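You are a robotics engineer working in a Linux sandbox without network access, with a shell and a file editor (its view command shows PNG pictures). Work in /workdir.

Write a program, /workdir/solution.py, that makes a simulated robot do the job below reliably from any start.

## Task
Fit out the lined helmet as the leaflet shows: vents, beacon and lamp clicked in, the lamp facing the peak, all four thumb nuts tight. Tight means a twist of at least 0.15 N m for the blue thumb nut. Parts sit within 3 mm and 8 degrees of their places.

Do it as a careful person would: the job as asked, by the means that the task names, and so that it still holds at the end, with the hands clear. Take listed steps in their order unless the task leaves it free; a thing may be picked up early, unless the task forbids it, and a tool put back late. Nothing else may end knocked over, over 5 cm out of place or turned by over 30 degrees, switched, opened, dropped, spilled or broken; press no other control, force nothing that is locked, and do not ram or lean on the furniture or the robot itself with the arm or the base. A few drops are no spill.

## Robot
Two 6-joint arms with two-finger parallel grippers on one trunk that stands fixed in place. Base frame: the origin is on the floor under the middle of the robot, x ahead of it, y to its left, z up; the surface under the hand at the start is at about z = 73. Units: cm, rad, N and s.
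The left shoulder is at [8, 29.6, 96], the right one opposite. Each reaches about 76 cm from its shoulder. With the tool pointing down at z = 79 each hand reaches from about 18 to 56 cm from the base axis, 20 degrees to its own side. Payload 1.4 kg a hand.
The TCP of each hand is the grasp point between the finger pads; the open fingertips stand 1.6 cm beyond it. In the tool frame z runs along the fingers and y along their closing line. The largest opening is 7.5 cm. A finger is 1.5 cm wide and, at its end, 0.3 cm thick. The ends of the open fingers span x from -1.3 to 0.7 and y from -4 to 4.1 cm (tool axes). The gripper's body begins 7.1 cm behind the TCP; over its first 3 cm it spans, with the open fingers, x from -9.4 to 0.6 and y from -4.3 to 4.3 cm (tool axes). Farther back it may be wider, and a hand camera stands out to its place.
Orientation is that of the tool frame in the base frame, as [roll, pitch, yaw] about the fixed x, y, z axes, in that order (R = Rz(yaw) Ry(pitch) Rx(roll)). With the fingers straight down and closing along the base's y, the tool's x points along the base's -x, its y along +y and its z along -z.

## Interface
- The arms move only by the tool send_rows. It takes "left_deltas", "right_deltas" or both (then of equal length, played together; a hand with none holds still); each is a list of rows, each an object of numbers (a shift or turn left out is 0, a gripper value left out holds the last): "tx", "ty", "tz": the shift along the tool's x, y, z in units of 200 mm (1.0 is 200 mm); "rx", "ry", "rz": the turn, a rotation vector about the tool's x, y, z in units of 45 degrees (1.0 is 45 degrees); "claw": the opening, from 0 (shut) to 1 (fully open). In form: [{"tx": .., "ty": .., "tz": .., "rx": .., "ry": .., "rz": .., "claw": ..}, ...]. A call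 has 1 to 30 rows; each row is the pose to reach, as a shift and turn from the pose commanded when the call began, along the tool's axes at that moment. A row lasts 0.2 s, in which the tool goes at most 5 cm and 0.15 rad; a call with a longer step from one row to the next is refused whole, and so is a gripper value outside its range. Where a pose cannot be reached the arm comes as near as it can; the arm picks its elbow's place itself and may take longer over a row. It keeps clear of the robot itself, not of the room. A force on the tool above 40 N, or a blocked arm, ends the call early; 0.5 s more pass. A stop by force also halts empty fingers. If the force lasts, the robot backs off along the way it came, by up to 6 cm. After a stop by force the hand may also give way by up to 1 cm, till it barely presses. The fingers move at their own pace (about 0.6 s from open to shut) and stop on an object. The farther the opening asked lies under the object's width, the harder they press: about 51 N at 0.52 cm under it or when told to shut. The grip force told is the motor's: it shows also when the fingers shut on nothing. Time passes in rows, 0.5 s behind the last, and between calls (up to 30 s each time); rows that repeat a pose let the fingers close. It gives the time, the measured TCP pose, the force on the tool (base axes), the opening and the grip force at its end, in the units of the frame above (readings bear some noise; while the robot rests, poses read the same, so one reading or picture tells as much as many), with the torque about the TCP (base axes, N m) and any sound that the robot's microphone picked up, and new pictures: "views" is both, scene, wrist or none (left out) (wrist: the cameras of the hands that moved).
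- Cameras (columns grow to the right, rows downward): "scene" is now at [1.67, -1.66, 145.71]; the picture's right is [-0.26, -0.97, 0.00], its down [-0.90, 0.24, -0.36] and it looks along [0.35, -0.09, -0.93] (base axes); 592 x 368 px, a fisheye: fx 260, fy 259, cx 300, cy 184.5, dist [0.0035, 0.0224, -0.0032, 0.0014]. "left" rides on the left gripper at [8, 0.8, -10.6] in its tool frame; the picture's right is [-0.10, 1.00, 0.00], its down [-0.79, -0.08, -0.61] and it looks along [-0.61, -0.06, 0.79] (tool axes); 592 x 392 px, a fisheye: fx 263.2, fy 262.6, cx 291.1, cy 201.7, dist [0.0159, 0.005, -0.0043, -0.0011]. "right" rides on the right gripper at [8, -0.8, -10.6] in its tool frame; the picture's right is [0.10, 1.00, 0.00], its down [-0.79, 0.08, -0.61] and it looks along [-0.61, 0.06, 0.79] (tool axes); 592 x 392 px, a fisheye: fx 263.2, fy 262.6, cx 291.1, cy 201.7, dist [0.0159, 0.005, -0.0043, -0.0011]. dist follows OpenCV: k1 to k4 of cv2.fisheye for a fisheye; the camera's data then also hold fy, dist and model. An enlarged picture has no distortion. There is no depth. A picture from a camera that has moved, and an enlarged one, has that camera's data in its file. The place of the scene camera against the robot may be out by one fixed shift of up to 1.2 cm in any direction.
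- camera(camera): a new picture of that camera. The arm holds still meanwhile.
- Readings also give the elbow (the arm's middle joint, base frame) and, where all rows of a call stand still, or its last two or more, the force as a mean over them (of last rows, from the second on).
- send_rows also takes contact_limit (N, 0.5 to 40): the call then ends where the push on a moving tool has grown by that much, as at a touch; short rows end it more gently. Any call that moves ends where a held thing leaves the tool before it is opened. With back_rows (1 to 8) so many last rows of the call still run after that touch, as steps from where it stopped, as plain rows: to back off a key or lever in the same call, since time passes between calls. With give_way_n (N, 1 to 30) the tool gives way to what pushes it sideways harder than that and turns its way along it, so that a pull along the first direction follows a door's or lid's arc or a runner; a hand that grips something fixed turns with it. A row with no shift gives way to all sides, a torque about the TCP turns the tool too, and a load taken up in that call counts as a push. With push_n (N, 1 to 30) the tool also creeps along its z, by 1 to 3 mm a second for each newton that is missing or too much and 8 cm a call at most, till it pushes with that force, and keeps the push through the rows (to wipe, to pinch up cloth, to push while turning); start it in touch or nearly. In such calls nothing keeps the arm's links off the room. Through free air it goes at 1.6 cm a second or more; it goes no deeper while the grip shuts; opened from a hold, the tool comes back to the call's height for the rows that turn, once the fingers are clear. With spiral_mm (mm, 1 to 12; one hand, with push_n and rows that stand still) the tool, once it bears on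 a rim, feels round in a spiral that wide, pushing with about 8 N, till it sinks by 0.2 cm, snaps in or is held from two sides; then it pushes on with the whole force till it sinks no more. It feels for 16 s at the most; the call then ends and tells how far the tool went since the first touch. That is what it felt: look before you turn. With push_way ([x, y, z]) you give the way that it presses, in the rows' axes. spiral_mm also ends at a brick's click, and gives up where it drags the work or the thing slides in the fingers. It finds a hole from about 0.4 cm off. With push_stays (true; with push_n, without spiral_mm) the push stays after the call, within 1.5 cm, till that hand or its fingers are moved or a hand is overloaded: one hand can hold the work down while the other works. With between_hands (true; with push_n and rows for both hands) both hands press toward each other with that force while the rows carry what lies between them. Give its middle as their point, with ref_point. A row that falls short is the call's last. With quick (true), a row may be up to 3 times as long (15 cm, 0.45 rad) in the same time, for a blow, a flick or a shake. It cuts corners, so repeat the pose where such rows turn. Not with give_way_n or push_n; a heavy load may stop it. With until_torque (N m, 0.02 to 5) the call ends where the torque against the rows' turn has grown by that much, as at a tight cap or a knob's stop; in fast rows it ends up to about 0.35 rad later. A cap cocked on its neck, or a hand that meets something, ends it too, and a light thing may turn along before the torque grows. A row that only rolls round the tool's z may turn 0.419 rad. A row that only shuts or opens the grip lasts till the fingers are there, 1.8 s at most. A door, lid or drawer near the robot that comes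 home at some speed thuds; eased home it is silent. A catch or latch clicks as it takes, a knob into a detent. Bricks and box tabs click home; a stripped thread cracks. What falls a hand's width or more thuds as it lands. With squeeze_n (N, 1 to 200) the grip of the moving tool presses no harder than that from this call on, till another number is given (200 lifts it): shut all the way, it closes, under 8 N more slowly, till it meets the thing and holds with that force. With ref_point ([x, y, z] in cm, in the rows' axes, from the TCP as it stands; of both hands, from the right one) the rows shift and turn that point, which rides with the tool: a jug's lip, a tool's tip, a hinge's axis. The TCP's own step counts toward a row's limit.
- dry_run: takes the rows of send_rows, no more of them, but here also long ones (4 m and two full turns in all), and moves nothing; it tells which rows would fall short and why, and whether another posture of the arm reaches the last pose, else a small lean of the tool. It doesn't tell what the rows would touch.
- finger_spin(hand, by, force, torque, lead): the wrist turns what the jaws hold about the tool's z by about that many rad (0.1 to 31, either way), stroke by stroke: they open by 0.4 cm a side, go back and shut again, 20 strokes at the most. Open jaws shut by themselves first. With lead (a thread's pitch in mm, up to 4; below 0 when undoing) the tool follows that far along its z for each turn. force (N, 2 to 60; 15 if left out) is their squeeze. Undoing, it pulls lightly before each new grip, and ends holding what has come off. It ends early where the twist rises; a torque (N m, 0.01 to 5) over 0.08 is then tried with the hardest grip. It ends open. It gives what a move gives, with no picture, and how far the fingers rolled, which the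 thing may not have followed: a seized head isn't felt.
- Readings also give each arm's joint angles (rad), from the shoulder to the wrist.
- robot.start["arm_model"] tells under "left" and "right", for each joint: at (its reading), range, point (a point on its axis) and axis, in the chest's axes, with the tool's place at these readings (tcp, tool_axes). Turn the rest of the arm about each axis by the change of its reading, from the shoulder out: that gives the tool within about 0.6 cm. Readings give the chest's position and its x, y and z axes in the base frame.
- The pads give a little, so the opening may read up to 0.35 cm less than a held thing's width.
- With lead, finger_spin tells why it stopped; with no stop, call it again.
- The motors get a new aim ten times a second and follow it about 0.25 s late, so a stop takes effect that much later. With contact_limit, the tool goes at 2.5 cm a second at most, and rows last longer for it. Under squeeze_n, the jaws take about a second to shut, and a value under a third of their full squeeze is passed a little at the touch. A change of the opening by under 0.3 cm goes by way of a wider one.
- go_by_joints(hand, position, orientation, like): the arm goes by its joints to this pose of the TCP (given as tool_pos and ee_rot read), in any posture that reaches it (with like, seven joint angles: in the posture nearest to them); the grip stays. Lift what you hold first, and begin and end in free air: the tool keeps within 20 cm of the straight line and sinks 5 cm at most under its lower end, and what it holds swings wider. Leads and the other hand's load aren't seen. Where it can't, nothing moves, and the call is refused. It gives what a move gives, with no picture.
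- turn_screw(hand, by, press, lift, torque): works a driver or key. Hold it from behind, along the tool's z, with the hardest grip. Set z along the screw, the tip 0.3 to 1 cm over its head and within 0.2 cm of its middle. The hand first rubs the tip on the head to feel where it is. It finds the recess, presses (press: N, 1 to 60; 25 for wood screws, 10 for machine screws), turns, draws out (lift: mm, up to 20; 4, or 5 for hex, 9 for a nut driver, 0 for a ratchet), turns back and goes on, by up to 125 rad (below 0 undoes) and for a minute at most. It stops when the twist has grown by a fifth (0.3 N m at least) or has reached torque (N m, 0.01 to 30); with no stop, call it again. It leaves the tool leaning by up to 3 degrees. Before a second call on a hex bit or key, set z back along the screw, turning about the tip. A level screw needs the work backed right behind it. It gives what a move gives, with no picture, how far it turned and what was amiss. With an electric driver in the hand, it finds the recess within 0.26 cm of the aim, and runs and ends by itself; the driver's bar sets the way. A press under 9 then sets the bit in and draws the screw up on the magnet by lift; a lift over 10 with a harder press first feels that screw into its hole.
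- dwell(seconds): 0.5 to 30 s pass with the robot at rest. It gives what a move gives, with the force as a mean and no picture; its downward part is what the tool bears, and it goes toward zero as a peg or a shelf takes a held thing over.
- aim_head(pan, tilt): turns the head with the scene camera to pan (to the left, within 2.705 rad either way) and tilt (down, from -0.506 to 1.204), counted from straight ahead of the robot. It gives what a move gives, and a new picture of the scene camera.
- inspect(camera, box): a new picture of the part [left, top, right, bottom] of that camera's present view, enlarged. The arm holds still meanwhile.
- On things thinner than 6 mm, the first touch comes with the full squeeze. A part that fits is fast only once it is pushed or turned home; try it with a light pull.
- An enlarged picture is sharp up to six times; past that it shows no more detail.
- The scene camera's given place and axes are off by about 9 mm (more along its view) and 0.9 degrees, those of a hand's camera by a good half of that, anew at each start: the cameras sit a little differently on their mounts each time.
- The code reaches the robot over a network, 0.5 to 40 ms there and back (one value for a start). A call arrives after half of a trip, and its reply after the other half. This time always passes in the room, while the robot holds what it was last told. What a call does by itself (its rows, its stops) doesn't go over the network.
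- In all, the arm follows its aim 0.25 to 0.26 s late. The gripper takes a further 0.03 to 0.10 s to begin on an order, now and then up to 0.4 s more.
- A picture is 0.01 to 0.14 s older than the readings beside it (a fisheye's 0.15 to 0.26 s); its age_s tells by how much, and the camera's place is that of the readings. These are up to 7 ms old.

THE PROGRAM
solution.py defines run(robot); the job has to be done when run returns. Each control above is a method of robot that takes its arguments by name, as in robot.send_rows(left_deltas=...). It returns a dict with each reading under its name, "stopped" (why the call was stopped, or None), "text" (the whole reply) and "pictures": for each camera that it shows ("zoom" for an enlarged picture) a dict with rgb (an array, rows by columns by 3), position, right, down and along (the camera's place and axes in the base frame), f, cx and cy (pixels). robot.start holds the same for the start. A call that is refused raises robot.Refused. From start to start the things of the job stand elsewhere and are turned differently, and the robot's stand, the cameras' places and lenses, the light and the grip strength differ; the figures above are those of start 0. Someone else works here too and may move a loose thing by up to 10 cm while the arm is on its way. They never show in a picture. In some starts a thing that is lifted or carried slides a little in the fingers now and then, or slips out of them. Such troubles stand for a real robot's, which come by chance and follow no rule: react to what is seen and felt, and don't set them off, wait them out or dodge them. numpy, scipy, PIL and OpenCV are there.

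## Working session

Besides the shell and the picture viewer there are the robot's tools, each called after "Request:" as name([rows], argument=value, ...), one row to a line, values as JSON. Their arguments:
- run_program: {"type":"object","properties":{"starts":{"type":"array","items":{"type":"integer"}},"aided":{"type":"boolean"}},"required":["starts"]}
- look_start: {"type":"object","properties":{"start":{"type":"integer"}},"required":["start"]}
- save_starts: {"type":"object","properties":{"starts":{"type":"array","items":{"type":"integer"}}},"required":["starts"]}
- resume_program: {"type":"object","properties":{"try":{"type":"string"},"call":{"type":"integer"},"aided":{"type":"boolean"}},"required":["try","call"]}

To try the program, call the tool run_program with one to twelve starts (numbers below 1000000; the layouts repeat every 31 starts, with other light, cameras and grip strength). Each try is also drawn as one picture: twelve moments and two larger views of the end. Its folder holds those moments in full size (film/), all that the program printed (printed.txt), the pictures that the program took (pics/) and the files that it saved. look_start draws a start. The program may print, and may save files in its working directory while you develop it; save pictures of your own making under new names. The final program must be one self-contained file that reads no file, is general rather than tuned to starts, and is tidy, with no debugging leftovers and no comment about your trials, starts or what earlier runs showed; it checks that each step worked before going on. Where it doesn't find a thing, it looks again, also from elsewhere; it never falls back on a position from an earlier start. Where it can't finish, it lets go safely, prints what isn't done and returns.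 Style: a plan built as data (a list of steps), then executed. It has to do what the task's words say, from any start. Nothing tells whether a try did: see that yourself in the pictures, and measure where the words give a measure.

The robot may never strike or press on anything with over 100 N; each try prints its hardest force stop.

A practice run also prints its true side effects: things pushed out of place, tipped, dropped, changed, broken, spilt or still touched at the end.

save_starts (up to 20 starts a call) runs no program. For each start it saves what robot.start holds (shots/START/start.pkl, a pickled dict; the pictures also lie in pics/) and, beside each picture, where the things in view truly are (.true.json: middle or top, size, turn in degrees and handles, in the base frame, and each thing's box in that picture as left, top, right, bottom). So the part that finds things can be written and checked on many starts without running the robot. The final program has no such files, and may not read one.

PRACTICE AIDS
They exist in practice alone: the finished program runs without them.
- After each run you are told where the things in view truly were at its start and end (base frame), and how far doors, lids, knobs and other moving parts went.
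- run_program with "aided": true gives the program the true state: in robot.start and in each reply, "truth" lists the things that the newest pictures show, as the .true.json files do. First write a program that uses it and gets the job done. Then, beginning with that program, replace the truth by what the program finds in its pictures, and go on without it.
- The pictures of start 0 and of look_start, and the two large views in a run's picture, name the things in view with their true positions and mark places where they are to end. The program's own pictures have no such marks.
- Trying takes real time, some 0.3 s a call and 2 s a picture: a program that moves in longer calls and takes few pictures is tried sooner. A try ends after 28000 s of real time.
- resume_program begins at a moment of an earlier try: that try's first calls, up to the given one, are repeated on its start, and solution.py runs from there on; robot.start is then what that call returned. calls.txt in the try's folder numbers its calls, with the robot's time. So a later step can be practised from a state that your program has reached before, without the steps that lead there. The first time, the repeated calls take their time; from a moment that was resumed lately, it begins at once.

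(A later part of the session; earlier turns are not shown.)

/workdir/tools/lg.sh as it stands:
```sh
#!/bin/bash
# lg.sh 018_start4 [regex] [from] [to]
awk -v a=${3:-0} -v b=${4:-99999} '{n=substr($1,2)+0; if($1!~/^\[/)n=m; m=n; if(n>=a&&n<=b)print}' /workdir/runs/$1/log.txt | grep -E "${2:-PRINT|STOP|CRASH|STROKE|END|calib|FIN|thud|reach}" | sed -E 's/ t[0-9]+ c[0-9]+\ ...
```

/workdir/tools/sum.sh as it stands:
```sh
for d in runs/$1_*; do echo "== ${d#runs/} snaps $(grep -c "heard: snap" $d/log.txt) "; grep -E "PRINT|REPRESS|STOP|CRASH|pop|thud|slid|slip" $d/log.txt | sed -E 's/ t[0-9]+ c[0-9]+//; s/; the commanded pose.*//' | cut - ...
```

Request:
run_program(starts=[230,261,292,231,262,293,50,51,218,226,229,232])

```text
start 230: the program ran to its end; ended at 1735 s after 1099 calls; force stops 0; side effects: none; picture: runs/028_start230/film.png
truly, at the start (base frame, cm): lamp rail middle [25.7, -29.4, 74.6], turned 42.0 degrees; helmet peak middle [43.5, -10.4, 75.7], turned -93.0 degrees; vent plug middle [24.2, 34.0, 75.1], turned 102.0 degrees; vent plug middle [22.3, 38.8, 75.1], turned 167.0 degrees; vent plug middle [45.2, 27.6, 75.1], turned 94.0 degrees; vent plug middle [36.6, 30.1, 75.1], turned 88.0 degrees; red beacon middle [21.3, 45.2, 75.9], turned 167.0 degrees; blue thumb nut middle [17.2, 3.4, 73.7], turned -92.0 degrees; blue thumb nut middle [16.7, -28.4, 73.7], turned -92.0 degrees; blue thumb nut middle [21.2, -17.5, 74.9], turned -178.0 degrees; blue thumb nut middle [36.6, -32.2, 73.7], turned -54.0 degrees; helmet lamp middle [53.0, 42.3, 74.9], turned -86.0 degrees; lined helmet middle [37.5, 10.0, 81.9], turned -90.0 degrees; helmet kit board middle [35.0, 8.0, 74.4], turned -90.0 degrees; helmet leaflet middle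 [72.7, -16.2, 86.3], turned -106.0 degrees
truly, at the end (base frame, cm): lamp rail middle [37.7, 10.1, 88.2], turned -90.0 degrees; helmet peak middle [37.8, -2.7, 87.5], turned -90.0 degrees; vent plug middle [32.6, 13.2, 87.4], turned -54.0 degrees; vent plug middle [32.6, 7.2, 87.3], turned 25.0 degrees; vent plug middle [43.0, 7.2, 87.3], turned 4.0 degrees; vent plug middle [43.0, 13.2, 87.4], turned -130.0 degrees; red beacon middle [37.8, 19.4, 88.1], turned -152.0 degrees; blue thumb nut middle [37.8, 14.2, 89.4], turned -62.0 degrees; blue thumb nut middle [33.9, 1.0, 87.9], turned 41.0 degrees; blue thumb nut middle [41.5, 1.0, 87.9], turned 123.0 degrees; blue thumb nut middle [37.8, 5.8, 89.4], turned -168.0 degrees; helmet lamp middle [37.7, 9.9, 89.8], turned -90.0 degrees; lined helmet middle [37.8, 10.0, 81.9], turned -90.0 degrees; helmet kit board middle [35.0, 8.0, 74.4], turned -90.0 degrees

start 261: the program ran to its end; ended at 1739 s after 1132 calls; force stops 0; side effects: none; picture: runs/028_start261/film.png
truly, at the start (base frame, cm): lamp rail middle [25.7, -29.4, 74.6], turned 42.0 degrees; helmet peak middle [43.5, -10.4, 75.7], turned -93.0 degrees; vent plug middle [24.2, 34.0, 75.1], turned 102.0 degrees; vent plug middle [22.3, 38.8, 75.1], turned 167.0 degrees; vent plug middle [45.2, 27.6, 75.1], turned 94.0 degrees; vent plug middle [36.6, 30.1, 75.1], turned 88.0 degrees; red beacon middle [21.3, 45.2, 75.9], turned 167.0 degrees; blue thumb nut middle [17.2, 3.4, 73.7], turned -92.0 degrees; blue thumb nut middle [16.7, -28.4, 73.7], turned -92.0 degrees; blue thumb nut middle [21.2, -17.5, 74.9], turned -178.0 degrees; blue thumb nut middle [36.6, -32.2, 73.7], turned -54.0 degrees; helmet lamp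 middle [53.0, 42.3, 74.9], turned -86.0 degrees; lined helmet middle [37.5, 10.0, 81.9], turned -90.0 degrees; helmet kit board middle [35.0, 8.0, 74.4], turned -90.0 degrees; helmet leaflet middle [72.7, -16.2, 86.3], turned -106.0 degrees
truly, at the end (base frame, cm): lamp rail middle [37.8, 10.0, 88.2], turned -91.0 degrees; helmet peak middle [37.7, -2.7, 87.5], turned -91.0 degrees; vent plug middle [32.7, 13.3, 87.4], turned -46.0 degrees; vent plug middle [32.6, 7.3, 87.4], turned 2.0 degrees; vent plug middle [43.0, 7.1, 87.4], turned 6.0 degrees; vent plug middle [43.1, 13.1, 87.4], turned 97.0 degrees; red beacon middle [38.1, 19.3, 88.2], turned -157.0 degrees; blue thumb nut middle [37.9, 14.2, 89.4], turned -62.0 degrees; blue thumb nut middle [16.7, -28.4, 73.7], turned -92.0 degrees; blue thumb nut middle [41.5, 0.9, 87.9], turned 130.0 degrees; blue thumb nut middle [37.8, 5.8, 89.4], turned -174.0 degrees; helmet lamp middle [37.8, 9.9, 89.8], turned -91.0 degrees; lined helmet middle [37.9, 10.0, 81.9], turned -91.0 degrees; helmet kit board middle [35.0, 8.0, 74.4], turned -90.0 degrees
NOT DONE screw the peak's near thumb nut tight

start 292: the program ran to its end; ended at 2405 s after 1478 calls; force stops 1, the hardest at 40 N; side effects: none; picture: runs/028_start292/film.png
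truly, at the start (base frame, cm): lamp rail middle [25.7, -29.4, 74.6], turned 42.0 degrees; helmet peak middle [43.5, -10.4, 75.7], turned -93.0 degrees; vent plug middle [24.2, 34.0, 75.1], turned 102.0 degrees; vent plug middle [22.3, 38.8, 75.1], turned 167.0 degrees; vent plug middle [45.2, 27.6, 75.1], turned 94.0 degrees; vent plug middle [36.6, 30.1, 75.1], turned 88.0 degrees; red beacon middle [21.3, 45.2, 75.9], turned 167.0 degrees; blue thumb nut middle [17.2, 3.4, 73.7], turned -92.0 degrees; blue thumb nut middle [16.7, -28.4, 73.7], turned -92.0 degrees; blue thumb nut middle [21.2, -17.5, 74.9], turned -178.0 degrees; blue thumb nut middle [36.6, -32.2, 73.7], turned -54.0 degrees; helmet lamp middle [53.0, 42.3, 74.9], turned -86.0 degrees; lined helmet middle [37.5, 10.0, 81.9], turned -90.0 degrees; helmet kit board middle [35.0, 8.0, 74.4], turned -90.0 degrees; helmet leaflet middle [72.7, -16.2, 86.3], turned -106.0 degrees
truly, at the end (base frame, cm): lamp rail middle [37.3, 10.5, 88.2], turned 86.0 degrees; helmet peak middle [36.6, -2.2, 87.5], turned -93.0 degrees; vent plug middle [32.0, 7.9, 87.4], turned -76.0 degrees; vent plug middle [32.3, 13.9, 87.4], turned 5.0 degrees; vent plug middle [42.4, 7.3, 87.4], turned 1.0 degrees; vent plug middle [42.7, 13.3, 87.4], turned 106.0 degrees; red beacon middle [37.8, 19.8, 88.2], turned 68.0 degrees; blue thumb nut middle [37.1, 6.2, 89.4], turned 98.0 degrees; blue thumb nut middle [33.0, 1.7, 87.9], turned 16.0 degrees; blue thumb nut middle [37.6, 14.6, 89.4], turned -162.0 degrees; blue thumb nut middle [40.6, 1.2, 87.9], turned 30.0 degrees; helmet lamp middle [37.3, 10.3, 89.8], turned -93.0 degrees; lined helmet middle [37.3, 10.4, 81.9], turned -93.0 degrees; helmet kit board middle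 [35.0, 8.0, 74.4], turned -90.0 degrees

start 231: the program ran to its end; ended at 2402 s after 1638 calls; force stops 0; side effects: none; picture: runs/028_start231/film.png
truly, at the start (base frame, cm): lamp rail middle [38.7, -44.1, 74.3], turned 112.0 degrees; helmet peak middle [62.5, -38.2, 75.7], turned -90.0 degrees; vent plug middle [69.4, 20.4, 75.1], turned 171.0 degrees; vent plug middle [55.0, 13.3, 75.5], turned -91.0 degrees; vent plug middle [74.3, -0.9, 73.9], turned 177.0 degrees; vent plug middle [50.4, 8.4, 75.1], turned 27.0 degrees; red beacon middle [53.8, 24.6, 75.9], turned -132.0 degrees; blue thumb nut middle [46.5, -39.1, 74.9], turned -8.0 degrees; blue thumb nut middle [48.5, -47.6, 74.9], turned 108.0 degrees; blue thumb nut middle [42.2, -23.5, 74.9], turned 110.0 degrees; blue thumb nut middle [60.9, -46.5, 74.9], turned -152.0 degrees; helmet lamp middle [36.5, -7.1, 74.7], turned -87.0 degrees; lined helmet middle [57.5, -10.0, 81.9], turned -90.0 degrees; helmet kit board middle [55.0, -12.0, 74.4], turned -90.0 degrees
truly, at the end (base frame, cm): lamp rail middle [57.6, -10.6, 88.2], turned -92.0 degrees; helmet peak middle [57.3, -23.2, 87.5], turned -91.0 degrees; vent plug middle [52.3, -13.2, 87.4], turned 140.0 degrees; vent plug middle [62.8, -7.5, 87.4], turned 5.0 degrees; vent plug middle [52.4, -7.2, 87.4], turned -156.0 degrees; vent plug middle [62.7, -13.5, 87.4], turned 15.0 degrees; red beacon middle [57.7, -1.2, 88.2], turned -131.0 degrees; blue thumb nut middle [61.1, -19.6, 87.9], turned 9.0 degrees; blue thumb nut middle [53.5, -19.4, 87.9], turned 85.0 degrees; blue thumb nut middle [57.6, -6.3, 89.4], turned 168.0 degrees; blue thumb nut middle [57.4, -14.7, 89.4], turned -148.0 degrees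; helmet lamp middle [57.6, -10.7, 89.8], turned -91.0 degrees

start 262: the program ran to its end; ended at 2246 s after 1558 calls; force stops 0; side effects: none; picture: runs/028_start262/film.png
truly, at the start (base frame, cm): lamp rail middle [38.7, -44.1, 74.3], turned 112.0 degrees; helmet peak middle [62.5, -38.2, 75.7], turned -90.0 degrees; vent plug middle [69.4, 20.4, 75.1], turned 171.0 degrees; vent plug middle [55.0, 13.2, 75.5], turned -91.0 degrees; vent plug middle [74.3, -0.9, 73.9], turned 177.0 degrees; vent plug middle [50.4, 8.4, 75.1], turned 27.0 degrees; red beacon middle [53.8, 24.6, 75.9], turned -132.0 degrees; blue thumb nut middle [46.5, -39.1, 74.9], turned -8.0 degrees; blue thumb nut middle [48.5, -47.6, 74.9], turned 108.0 degrees; blue thumb nut middle [42.2, -23.5, 74.9], turned 110.0 degrees; blue thumb nut middle [60.9, -46.5, 74.9], turned -152.0 degrees; helmet lamp middle [36.5, -7.1, 74.7], turned -87.0 degrees; lined helmet middle [57.5, -10.0, 81.9], turned -90.0 degrees; helmet kit board middle [55.0, -12.0, 74.4], turned -90.0 degrees
truly, at the end (base frame, cm): lamp rail middle [57.4, -10.1, 88.2], turned -92.0 degrees; helmet peak middle [57.0, -22.9, 87.5], turned -91.0 degrees; vent plug middle [62.6, -7.1, 87.5], turned -151.0 degrees; vent plug middle [52.2, -6.8, 87.4], turned -126.0 degrees; vent plug middle [52.0, -12.8, 87.3], turned -134.0 degrees; vent plug middle [62.4, -13.1, 87.4], turned 1.0 degrees; red beacon middle [57.6, -0.8, 88.1], turned -56.0 degrees; blue thumb nut middle [53.2, -19.1, 87.9], turned -43.0 degrees; blue thumb nut middle [60.8, -19.3, 87.9], turned 148.0 degrees; blue thumb nut middle [57.5, -6.0, 89.4], turned 102.0 degrees; blue thumb nut middle [57.2, -14.4, 89.4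], turned -154.0 degrees; helmet lamp middle [57.4, -10.3, 89.8], turned -91.0 degrees

start 293: the program ran to its end; ended at 2298 s after 1582 calls; force stops 0; side effects: none; picture: runs/028_start293/film.png
truly, at the start (base frame, cm): lamp rail middle [38.7, -44.1, 74.3], turned 112.0 degrees; helmet peak middle [62.5, -38.2, 75.7], turned -90.0 degrees; vent plug middle [69.4, 20.4, 75.1], turned 171.0 degrees; vent plug middle [55.0, 13.3, 75.5], turned -91.0 degrees; vent plug middle [74.3, -0.9, 73.9], turned 177.0 degrees; vent plug middle [50.4, 8.4, 75.1], turned 27.0 degrees; red beacon middle [53.8, 24.6, 75.9], turned -132.0 degrees; blue thumb nut middle [46.5, -39.1, 74.9], turned -8.0 degrees; blue thumb nut middle [48.5, -47.6, 74.9], turned 108.0 degrees; blue thumb nut middle [42.2, -23.5, 74.9], turned 110.0 degrees; blue thumb nut middle [60.9, -46.5, 74.9], turned -152.0 degrees; helmet lamp middle [36.5, -7.1, 74.7], turned -87.0 degrees; lined helmet middle [57.5, -10.0, 81.9], turned -90.0 degrees; helmet kit board middle [55.0, -12.0, 74.4], turned -90.0 degrees
truly, at the end (base frame, cm): lamp rail middle [57.6, -10.5, 88.2], turned -91.0 degrees; helmet peak middle [57.2, -23.2, 87.5], turned -91.0 degrees; vent plug middle [62.7, -7.4, 87.4], turned -176.0 degrees; vent plug middle [52.2, -13.2, 87.4], turned 11.0 degrees; vent plug middle [52.4, -7.2, 87.3], turned -139.0 degrees; vent plug middle [62.6, -13.4, 87.4], turned 9.0 degrees; red beacon middle [57.7, -1.1, 88.1], turned -141.0 degrees; blue thumb nut middle [53.5, -19.4, 87.9], turned -12.0 degrees; blue thumb nut middle [57.4, -14.7, 89.4], turned 114.0 degrees; blue thumb nut middle [57.6, -6.3, 89.4], turned 99.0 degrees; blue thumb nut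 middle [61.1, -19.6, 87.9], turned -173.0 degrees; helmet lamp middle [57.6, -10.6, 89.8], turned -91.0 degrees

start 50: the program ran to its end; ended at 1769 s after 1135 calls; force stops 0; side effects: none; picture: runs/028_start50/film.png
truly, at the start (base frame, cm): lamp rail middle [34.7, -21.0, 74.6], turned 83.0 degrees; helmet peak middle [47.5, -18.2, 75.7], turned -90.0 degrees; vent plug middle [23.6, 26.1, 73.9], turned 105.0 degrees; vent plug middle [32.6, 48.3, 73.9], turned 106.0 degrees; vent plug middle [41.2, 29.3, 75.1], turned 168.0 degrees; vent plug middle [57.3, 29.1, 73.9], turned 112.0 degrees; red beacon middle [58.1, 44.5, 74.4], turned -100.0 degrees; blue thumb nut middle [25.6, -18.2, 74.9], turned 155.0 degrees; blue thumb nut middle [33.9, -34.5, 73.7], turned 113.0 degrees; blue thumb nut middle [44.1, -26.8, 74.9], turned 39.0 degrees; blue thumb nut middle [49.2, -7.4, 74.9], turned 97.0 degrees; helmet lamp middle [26.1, 38.2, 76.1], turned -154.0 degrees; lined helmet middle [42.5, 10.0, 81.9], turned -90.0 degrees; helmet kit board middle [40.0, 8.0, 74.4], turned -90.0 degrees
truly, at the end (base frame, cm): lamp rail middle [42.5, 9.9, 88.2], turned 89.0 degrees; helmet peak middle [42.3, -2.8, 87.5], turned -91.0 degrees; vent plug middle [37.2, 7.1, 87.4], turned -30.0 degrees; vent plug middle [37.3, 13.1, 87.3], turned -72.0 degrees; vent plug middle [47.7, 13.0, 87.4], turned 96.0 degrees; vent plug middle [47.6, 7.0, 87.4], turned 58.0 degrees; red beacon middle [42.6, 19.3, 88.1], turned 150.0 degrees; blue thumb nut middle [42.4, 5.7, 89.4], turned 97.0 degrees; blue thumb nut middle [46.1, 0.8, 87.9], turned 119.0 degrees; blue thumb nut middle [38.5, 0.9, 87.9], turned 26.0 degrees; blue thumb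 nut middle [42.5, 14.1, 89.4], turned -13.0 degrees; helmet lamp middle [42.5, 9.8, 89.8], turned -92.0 degrees; lined helmet middle [42.5, 9.9, 81.9], turned -91.0 degrees; helmet kit board middle [40.0, 8.0, 74.4], turned -90.0 degrees

start 51: the program ran to its end; ended at 2013 s after 1377 calls; force stops 0; side effects: none; picture: runs/028_start51/film.png
truly, at the start (base frame, cm): lamp rail middle [43.9, -31.5, 74.6], turned 2.0 degrees; helmet peak middle [57.8, -32.9, 75.7], turned 179.0 degrees; vent plug middle [44.0, 29.7, 75.3], turned -132.0 degrees; vent plug middle [38.5, 11.3, 75.1], turned 177.0 degrees; vent plug middle [40.5, 17.7, 75.1], turned -174.0 degrees; red beacon middle [35.3, 17.3, 75.9], turned -76.0 degrees; blue thumb nut middle [33.0, -45.0, 73.7], turned -146.0 degrees; blue thumb nut middle [37.4, -18.6, 74.9], turned 1.0 degrees; blue thumb nut middle [38.6, -48.1, 73.7], turned -85.0 degrees; blue thumb nut middle [46.7, -48.2, 73.7], turned -43.0 degrees; helmet lamp middle [50.8, 30.1, 76.2], turned 127.0 degrees; lined helmet middle [52.5, -5.0, 81.9], turned -90.0 degrees; helmet kit board middle [50.0, -7.0, 74.4], turned -90.0 degrees
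truly, at the end (base frame, cm): lamp rail middle [52.4, -5.2, 88.2], turned 89.0 degrees; helmet peak middle [52.2, -17.9, 87.5], turned -91.0 degrees; vent plug middle [57.6, -2.0, 87.4], turned 82.0 degrees; vent plug middle [47.2, -1.9, 87.4], turned 72.0 degrees; vent plug middle [57.5, -8.0, 87.4], turned -161.0 degrees; vent plug middle [47.1, -7.9, 87.3], turned 94.0 degrees; red beacon middle [52.5, 4.2, 88.1], turned 23.0 degrees; blue thumb nut middle [48.4, -14.1, 87.9], turned 179.0 degrees; blue thumb nut middle [52.4, -1.0, 89.4], turned -100.0 degrees; blue thumb nut middle [56.0, -14.2, 87.9], turned -162.0 degrees; blue thumb nut middle [52.3, -9.4, 89.4], turned 10.0 degrees; helmet lamp middle [52.3, -5.3, 89.8], turned -91.0 degrees

start 218: the program ran to its end; ended at 1957 s after 1372 calls; force stops 0; side effects: none; picture: runs/028_start218/film.png
truly, at the start (base frame, cm): lamp rail middle [43.5, -53.1, 73.4], turned -10.0 degrees; helmet peak middle [59.5, -33.8, 75.7], turned -169.0 degrees; vent plug middle [35.2, 19.9, 75.1], turned 125.0 degrees; vent plug middle [69.0, 7.3, 73.9], turned 12.0 degrees; vent plug middle [48.6, 32.9, 73.9], turned 46.0 degrees; red beacon middle [49.0, 27.1, 75.8], turned 8.0 degrees; blue thumb nut middle [32.4, -43.6, 73.7], turned -141.0 degrees; blue thumb nut middle [38.5, -9.0, 74.9], turned 109.0 degrees; blue thumb nut middle [32.3, -9.0, 73.7], turned -23.0 degrees; blue thumb nut middle [33.6, -33.4, 73.7], turned -161.0 degrees; helmet lamp middle [49.6, 12.7, 76.1], turned 164.0 degrees; lined helmet middle [52.5, -5.0, 81.9], turned -90.0 degrees; helmet kit board middle [50.0, -7.0, 74.4], turned -90.0 degrees
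truly, at the end (base frame, cm): lamp rail middle [52.3, -5.3, 88.2], turned 90.0 degrees; helmet peak middle [52.1, -17.9, 87.5], turned -91.0 degrees; vent plug middle [47.1, -8.0, 87.4], turned 31.0 degrees; vent plug middle [57.5, -8.1, 87.3], turned 42.0 degrees; vent plug middle [57.5, -2.1, 87.4], turned -102.0 degrees; vent plug middle [47.1, -2.0, 87.3], turned -100.0 degrees; red beacon middle [52.4, 4.1, 88.2], turned 84.0 degrees; blue thumb nut middle [56.0, -14.3, 87.9], turned -131.0 degrees; blue thumb nut middle [52.4, -1.0, 89.4], turned 4.0 degrees; blue thumb nut middle [52.2, -9.4, 89.4], turned -109.0 degrees; blue thumb nut middle [48.4, -14.2, 87.9], turned 159.0 degrees; helmet lamp middle [52.3, -5.5, 89.8], turned -91.0 degrees

start 226: the program ran to its end; ended at 2323 s after 1539 calls; force stops 0; side effects: none; picture: runs/028_start226/film.png
truly, at the start (base frame, cm): lamp rail middle [54.4, -35.4, 74.6], turned 32.0 degrees; helmet peak middle [55.0, -21.0, 75.7], turned -46.0 degrees; vent plug middle [45.4, 25.7, 75.3], turned -5.0 degrees; vent plug middle [35.6, 29.5, 75.1], turned -120.0 degrees; vent plug middle [66.9, 26.6, 74.1], turned -139.0 degrees; vent plug middle [44.3, 40.7, 75.1], turned 23.0 degrees; red beacon middle [73.2, 38.5, 74.4], turned -93.0 degrees; blue thumb nut middle [38.0, -7.0, 74.9], turned -74.0 degrees; blue thumb nut middle [33.0, -33.3, 73.7], turned 84.0 degrees; blue thumb nut middle [46.0, -32.6, 74.9], turned 155.0 degrees; blue thumb nut middle [36.4, -37.4, 73.7], turned -164.0 degrees; helmet lamp middle [32.5, 16.6, 74.9], turned -15.0 degrees; lined helmet middle [52.5, 5.0, 81.9], turned -90.0 degrees; helmet kit board middle [50.0, 3.0, 74.4], turned -90.0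 degrees
truly, at the end (base frame, cm): lamp rail middle [52.5, 4.9, 88.2], turned 86.0 degrees; helmet peak middle [51.7, -7.8, 87.5], turned -93.0 degrees; vent plug middle [57.8, 7.8, 87.4], turned -15.0 degrees; vent plug middle [47.1, 2.5, 87.4], turned 119.0 degrees; vent plug middle [57.4, 1.8, 87.4], turned 180.0 degrees; vent plug middle [47.4, 8.4, 87.3], turned -12.0 degrees; red beacon middle [53.0, 14.3, 88.1], turned -60.0 degrees; blue thumb nut middle [52.7, 9.1, 89.4], turned -160.0 degrees; blue thumb nut middle [48.1, -3.8, 87.9], turned 60.0 degrees; blue thumb nut middle [52.2, 0.7, 89.4], turned -118.0 degrees; blue thumb nut middle [55.6, -4.3, 87.9], turned -101.0 degrees; helmet lamp middle [52.4, 4.8, 89.8], turned -94.0 degrees

start 229: the program ran to its end; ended at 2263 s after 1455 calls; force stops 0; side effects: none; picture: runs/028_start229/film.png
truly, at the start (base frame, cm): lamp rail middle [32.0, -39.0, 74.6], turned -90.0 degrees; helmet peak middle [42.9, -37.1, 75.7], turned -167.0 degrees; vent plug middle [52.1, 20.7, 73.9], turned 177.0 degrees; vent plug middle [51.4, -15.9, 73.9], turned 4.0 degrees; vent plug middle [21.1, 10.0, 75.1], turned 94.0 degrees; vent plug middle [52.0, 0.6, 73.9], turned -28.0 degrees; red beacon middle [65.8, 14.2, 74.7], turned -33.0 degrees; blue thumb nut middle [17.7, -41.7, 73.7], turned 100.0 degrees; blue thumb nut middle [36.0, -49.1, 74.9], turned -87.0 degrees; blue thumb nut middle [19.4, -53.2, 73.7], turned 156.0 degrees; blue thumb nut middle [21.1, -26.8, 74.9], turned 13.0 degrees; helmet lamp middle [20.5, 15.1, 76.1], turned -69.0 degrees; lined helmet middle [37.5, -10.0, 81.9], turned -90.0 degrees; helmet kit board middle [35.0, -12.0, 74.4], turned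 -90.0 degrees; helmet leaflet middle [65.9, -35.7, 86.3], turned -87.0 degrees
truly, at the end (base frame, cm): lamp rail middle [37.1, -9.9, 88.2], turned 89.0 degrees; helmet peak middle [36.8, -22.5, 87.5], turned -91.0 degrees; vent plug middle [52.1, 20.7, 73.9], turned 177.0 degrees; vent plug middle [42.2, -12.8, 87.4], turned -57.0 degrees; vent plug middle [32.0, -6.6, 87.3], turned -9.0 degrees; vent plug middle [42.4, -6.8, 87.5], turned 61.0 degrees; red beacon middle [37.3, -0.4, 88.2], turned -86.0 degrees; blue thumb nut middle [33.1, -18.8, 87.9], turned -55.0 degrees; blue thumb nut middle [37.0, -14.1, 89.4], turned 174.0 degrees; blue thumb nut middle [40.7, -19.0, 87.9], turned 125.0 degrees; blue thumb nut middle [37.2, -5.7, 89.4], turned -160.0 degrees; helmet lamp middle [37.1, -10.0, 89.8], turned -91.0 degrees; lined helmet middle [37.1, -9.9, 81.9], turned -91.0 degrees; helmet kit board middle [35.0, -12.0, 74.4], turned -90.0 degrees
NOT DONE click in the near front vent

start 232: the program ran to its end; ended at 1752 s after 1126 calls; force stops 0; side effects: none; picture: runs/028_start232/film.png
truly, at the start (base frame, cm): lamp rail middle [31.8, -42.0, 74.3], turned -88.0 degrees; helmet peak middle [43.4, -35.0, 75.7], turned -158.0 degrees; vent plug middle [23.2, 25.8, 75.1], turned 164.0 degrees; vent plug middle [27.2, 39.8, 73.9], turned -109.0 degrees; vent plug middle [23.1, 34.8, 75.1], turned -88.0 degrees; red beacon middle [36.1, 37.6, 74.7], turned 75.0 degrees; blue thumb nut middle [24.2, -10.0, 74.9], turned -100.0 degrees; blue thumb nut middle [42.3, -21.9, 74.9], turned -114.0 degrees; blue thumb nut middle [37.0, -24.1, 74.9], turned -177.0 degrees; blue thumb nut middle [23.4, -16.2, 74.9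], turned 91.0 degrees; helmet lamp middle [30.6, 19.9, 76.1], turned 88.0 degrees; lined helmet middle [37.5, 0.0, 81.9], turned -90.0 degrees; helmet kit board middle [35.0, -2.0, 74.4], turned -90.0 degrees
truly, at the end (base frame, cm): lamp rail middle [37.3, 0.3, 88.2], turned 86.0 degrees; helmet peak middle [36.3, -12.3, 87.5], turned -94.0 degrees; vent plug middle [31.8, -2.1, 87.3], turned 10.0 degrees; vent plug middle [32.3, 3.8, 87.3], turned 4.0 degrees; vent plug middle [42.6, 3.1, 87.3], turned -45.0 degrees; vent plug middle [42.2, -2.9, 87.3], turned -78.0 degrees; red beacon middle [37.9, 9.7, 88.1], turned 29.0 degrees; blue thumb nut middle [36.9, -3.9, 89.4], turned 120.0 degrees; blue thumb nut middle [37.5, 4.5, 89.4], turned -42.0 degrees; blue thumb nut middle [32.8, -8.4, 87.9], turned 90.0 degrees; blue thumb nut middle [40.4, -9.0, 87.9], turned -36.0 degrees; helmet lamp middle [37.3, 0.2, 89.8], turned -94.0 degrees; lined helmet middle [37.2, 0.3, 81.9], turned -94.0 degrees
```

```bash
cd /workdir; sh tools/sum.sh 028; W=150 tools/lg.sh 028_start229 'locate vent|PLAN.*vent|SEARCH|PRINT|vantage|GONE|SHOVE' 0 520 | head -60
```

```text
== 028_start218 snaps 7 
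[1285] TEXT ['heard: pop']
[1299] REPRESS
[1318] PRINT click in the lamp, facing the peak: the fingers missed the lamp
[1327] REPRESS
== 028_start226 snaps 6 
== 028_start229 snaps 5 
[251] PRINT click in the far rear vent: the vent is not where it was
[309] PRINT click in the near front vent: the vent is not where it was
[354] PRINT click in the near front vent: the right arm was stopped: out of reach
[373] PRINT NOT DONE click in the near front vent
[526] PRINT screw the rail's rear thumb nut tight: the thumb nut is not where it was
[1272] PRINT click in the lamp, facing the peak: the lamp is not where it was
== 028_start230 snaps 6 
[746] PRINT screw the peak's far thumb nut tight: the thumb nut is not where it was
== 028_start231 snaps 6 
== 028_start232 snaps 6 
== 028_start261 snaps 6 
[559] PRINT screw the rail's front thumb nut tight: the thumb nut is not where it was
[946] PRINT screw the peak's near thumb nut tight: the thumb nut is not where it was
[1082] PRINT NOT DONE screw the peak's near thumb nut tight
== 028_start262 snaps 6 
== 028_start292 snaps 6 
[354] STOP stopped in row 1 (left hand): the held thing left the tool
[354] PRINT click in the beacon: the left arm was stopped: stopped in row 1 (left hand): the held thing left the tool
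[452] STOP stopped in row 10 (right hand): the held thing left the tool
[452] PRINT lay the rail on its studs: the right arm was stopped: stopped in row 10 (right hand): the held thing left the tool
[584] PRINT screw the rail's rear thumb nut tight: the right arm was stopped: out of reach
[609] STOP stopped in row 5 (left hand): the force on the tool passed its limit at 40 N (the readings are from after the stop)
[609] PRINT screw the rail's rear thumb nut tight: the left arm was stopped: stopped in row 5 (left hand): the force on the tool passed its limit at 4
[1186] PRINT screw the peak's near thumb nut tight: the thumb nut is not where it was
[1274] PRINT screw the peak's near thumb nut tight: the left arm was stopped: out of reach
== 028_start293 snaps 6 
== 028_start50 snaps 6 
[1111] REPRESS
== 028_start51 snaps 6 
[12] locate vent [14.6 10.61 .82] tilt 0 yaw -2 sup .98 n114 o1
[13] locate vent [5.12 10.32 15.23] tilt 0 yaw -9 sup .30 n127 o2
[14] locate vent [-16.37 20. 2.11] tilt 0 yaw -2 sup .98 n125 o3
[15] locate vent [14.7 30.73 .82] tilt 0 yaw 2 sup .99 n110 o4
[16] locate vent [5.14 10.34 15.21] tilt 0 yaw -6 sup .30 n127 o5
[66] locate vent [14.39 10.55 .87] tilt 0 yaw 8 sup .98 n186 o31
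[75] locate vent [14.61 30.92 .88] tilt 0 yaw -6 sup .98 n186 o33
[126] SEARCH ['vent', 'nut']
[130] still vent [-16.38 19.99 2.16] .75 .55 GONE
[131] locate vent [5. 9.93 15.18] tilt 17 yaw -7 sup .44 n124 o47
[132] locate vent [-16.37 20. 2.1] tilt 0 yaw 6 sup .98 n125 o48
[133] locate vent [5.14 10.33 15.2] tilt 0 yaw -8 sup .30 n127 o49
[163] locate vent [14.81 10.45 .95] tilt 0 yaw -0 sup .98 n92 o52
[181] locate vent [13.84 -6.26 .75] tilt 0 yaw 4 sup .93 n122 o53
[181] SHOVE? vent [13.81 -5.85 .9] tilt 0 yaw 4 [('l', False), ('r', False)] [1.73 -1. .49] [1.73 1. .58] right [-0. -3. 0.] z [.04 .25 -.97] cost 2.7
[181] SHOVE? vent [13.81 -5.85 .9] tilt 0 yaw 4 [('l', True)] [1.73 -1. .49] [1.73 1. .58] left [-0. -5. 0.] z [-.09 -.88 -.47] cost 2.7
[181] SHOVE? vent [13.81 -5.85 .9] tilt 0 yaw 4 [('l', True)] [1.73 -1. .49] [1.73 1. .58] left [-0. -5. 0.] z [-.06 -.86 -.51] cost 2.7
[181] SHOVE? vent [13.81 -5.85 .9] tilt 0 yaw 4 [('r', True)] [1.73 -1. .49] [1.73 1. .58] right [-0. -5. 0.] z [.16 .88 -.45] cost 2.1
[181] SHOVE? vent [13.81 -5.85 .9] tilt 0 yaw 4 [('r', True)] [1.73 -1. .49] [1.73 1. .58] right [2.4 4.16 0.] z [.03 .52 -.85] cost 2.0
[181] SHOVE? vent [13.81 -5.85 .9] tilt 0 yaw 4 [('l', False), ('r', False)] [1.73 -1. .49] [1.73 1. .58] right [-0. -3. 0.] z [.03 .27 -.96] cost 2.7
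[187] locate vent [13.81 -5.79 .78] tilt 0 yaw -86 sup .98 n206 o54
[199] locate vent [13.9 -8.8 .82] tilt 1 yaw 27 sup .97 n201 o55
[199] SHOVE? vent [13.91 -8.89 .96] tilt 0 yaw 4 [('l', False), ('r', False)] cost inf
[199] PLAN vent [14.43 10.59 .96] tilt 0 yaw -2 right w2.6 cost 2.0 pitch 25->25 seat vent [5.2 -2.8 14.4] tilt 0 yaw -30
[199] PLAN vent [13.91 -8.89 .96] tilt 0 yaw 4 right w2.6 cost 1.4 pitch 20->20 seat vent [5.2 -2.8 14.4] tilt 0 yaw -60
[203] locate vent [13.93 -9.01 .94] tilt 0 yaw -28 sup .95 n166 o56
[239] PLAN vent [14.43 10.59 .96] tilt 0 yaw -2 left w2.6 cost 1.1 pitch 25->25 seat vent [5.2 3.2 14.4] tilt 0 yaw 0
[244] locate vent [14.53 10.49 1.01] tilt 0 yaw 11 sup .98 n168 o71
[251] PRINT click in the far rear vent: the vent is not where it was
[260] still vent [-16.38 19.99 2.16] .75 .55 GONE
[261] locate vent [14.55 10.61 .9] tilt 0 yaw 15 sup .99 n114 o76
[262] locate vent [4.99 9.94 15.18] tilt 17 yaw -2 sup .44 n124 o77
[263] locate vent [-16.36 20. 2.1] tilt 0 yaw 7 sup .98 n125 o78
[263] PLAN vent [14.5 10.61 .96] tilt 0 yaw 15 right w2.6 cost 2.8 pitch 25->25 seat vent [5.2 3.2 14.4] tilt 0 yaw 105
[267] locate vent [14.38 10.55 .66] tilt 1 yaw 28 sup .98 n165 o79
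[298] PLAN vent [-16.38 19.99 2.16] tilt 0 yaw 7 right w2.6 cost .2 pitch -5->-5 seat vent [-5.2 -2.8 14.4] tilt 0 yaw -15
[302] locate vent [-16.59 20.12 2.22] tilt 0 yaw 6 sup .96 n236 o92
[309] PRINT click in the near front vent: the vent is not where it was
[320] locate vent [-16.36 20.01 2.08] tilt 0 yaw -10 sup .98 n125 o97
[320] PLAN vent [-16.38 20. 2.16] tilt 0 yaw -10 right w2.6 cost .7 pitch 0->-0 seat vent [-5.2 -2.8 14.4] tilt 0 yaw -105
[324] locate vent [-16.1 20.06 2.3] tilt 85 yaw 153 sup .48 n153 o98
[324] PLAN vent [-16.2 20.02 2.5] tilt 90 yaw 58 left w2.6 cost 5.5 pitch -5->-41 REST vent [-15. 32.5 2.34] tilt 54 yaw 134
[329] locate vent [-16.27 20.01 2.26] tilt 0 yaw 4 sup .97 n219 o99
[329] PLAN vent [-16.23 19.99 2.16] tilt 0 yaw -10 right w2.6 cost .5 pitch -0->-0 seat vent [-5.2 -2.8 14.4] tilt 0 yaw -105
[334] locate vent [-16.38 20.15 2.27] tilt 1 yaw -7 sup .65 n223 o100
[339] PRINT click in the near front vent: the vent is not where it was
[349] locate vent [-16.36 20. 2.09] tilt 0 yaw -4 sup .98 n125 o104
[349] PLAN vent [-16.38 19.99 2.16] tilt 0 yaw -4 right w2.6 cost 1.1 pitch 0->-0 seat vent [-5.2 -2.8 14.4] tilt 0 yaw -165
[349] vantage [-.02 .01 .25 -.02 -.28 -.75]
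[353] locate vent [-16.47 20.04 2.2] tilt 0 yaw -93 sup .99 n220 o105
[354] PRINT click in the near front vent: the right arm was stopped: out of reach
[365] locate vent [-16.35 20.02 2.06] tilt 0 yaw -5 sup .99 n125 o107
[365] PLAN vent [-16.38 20. 2.16] tilt 0 yaw -5 right w2.6 cost 2.6 pitch 30->30 seat vent [-5.2 -2.8 14.4] tilt 0 yaw 150
[370] locate vent [-16.35 19.92 2.22] tilt 0 yaw -6 sup .98 n170 o108
[373] PRINT click in the near front vent: the right arm was stopped: out of reach
[373] PRINT NOT DONE click in the near front vent
[380] SEARCH ['vent']
[385] locate vent [-16.37 20. 2.1] tilt 0 yaw -2 sup .98 n125 o111
[385] PLAN vent [-16.38 19.99 2.16] tilt 0 yaw -2 left w2.6 cost .5 pitch -5->-5 seat vent [-5.2 3.2 14.4] tilt 0 yaw -105
[389] locate vent [-16.41 19.99 2.3] tilt 0 yaw -2 sup .99 n227 o112
```

```bash
cd /workdir; wc -l src/*.py; ls runs | tail -15
```

```text
    99 src/a_geometry.py
    93 src/b_shapes.py
    93 src/base0.py
   193 src/c_things.py
   228 src/d_vision.py
   348 src/e_arm.py
   349 src/f_bench.py
   317 src/g_plan.py
   281 src/h_skills.py
   199 src/i_fitting.py
   167 src/j_job.py
  2367 total
026_start20
026_start200
027_start0
028_start218
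028_start226
028_start229
028_start230
028_start231
028_start232
028_start261
028_start262
028_start292
028_start293
028_start50
028_start51
```

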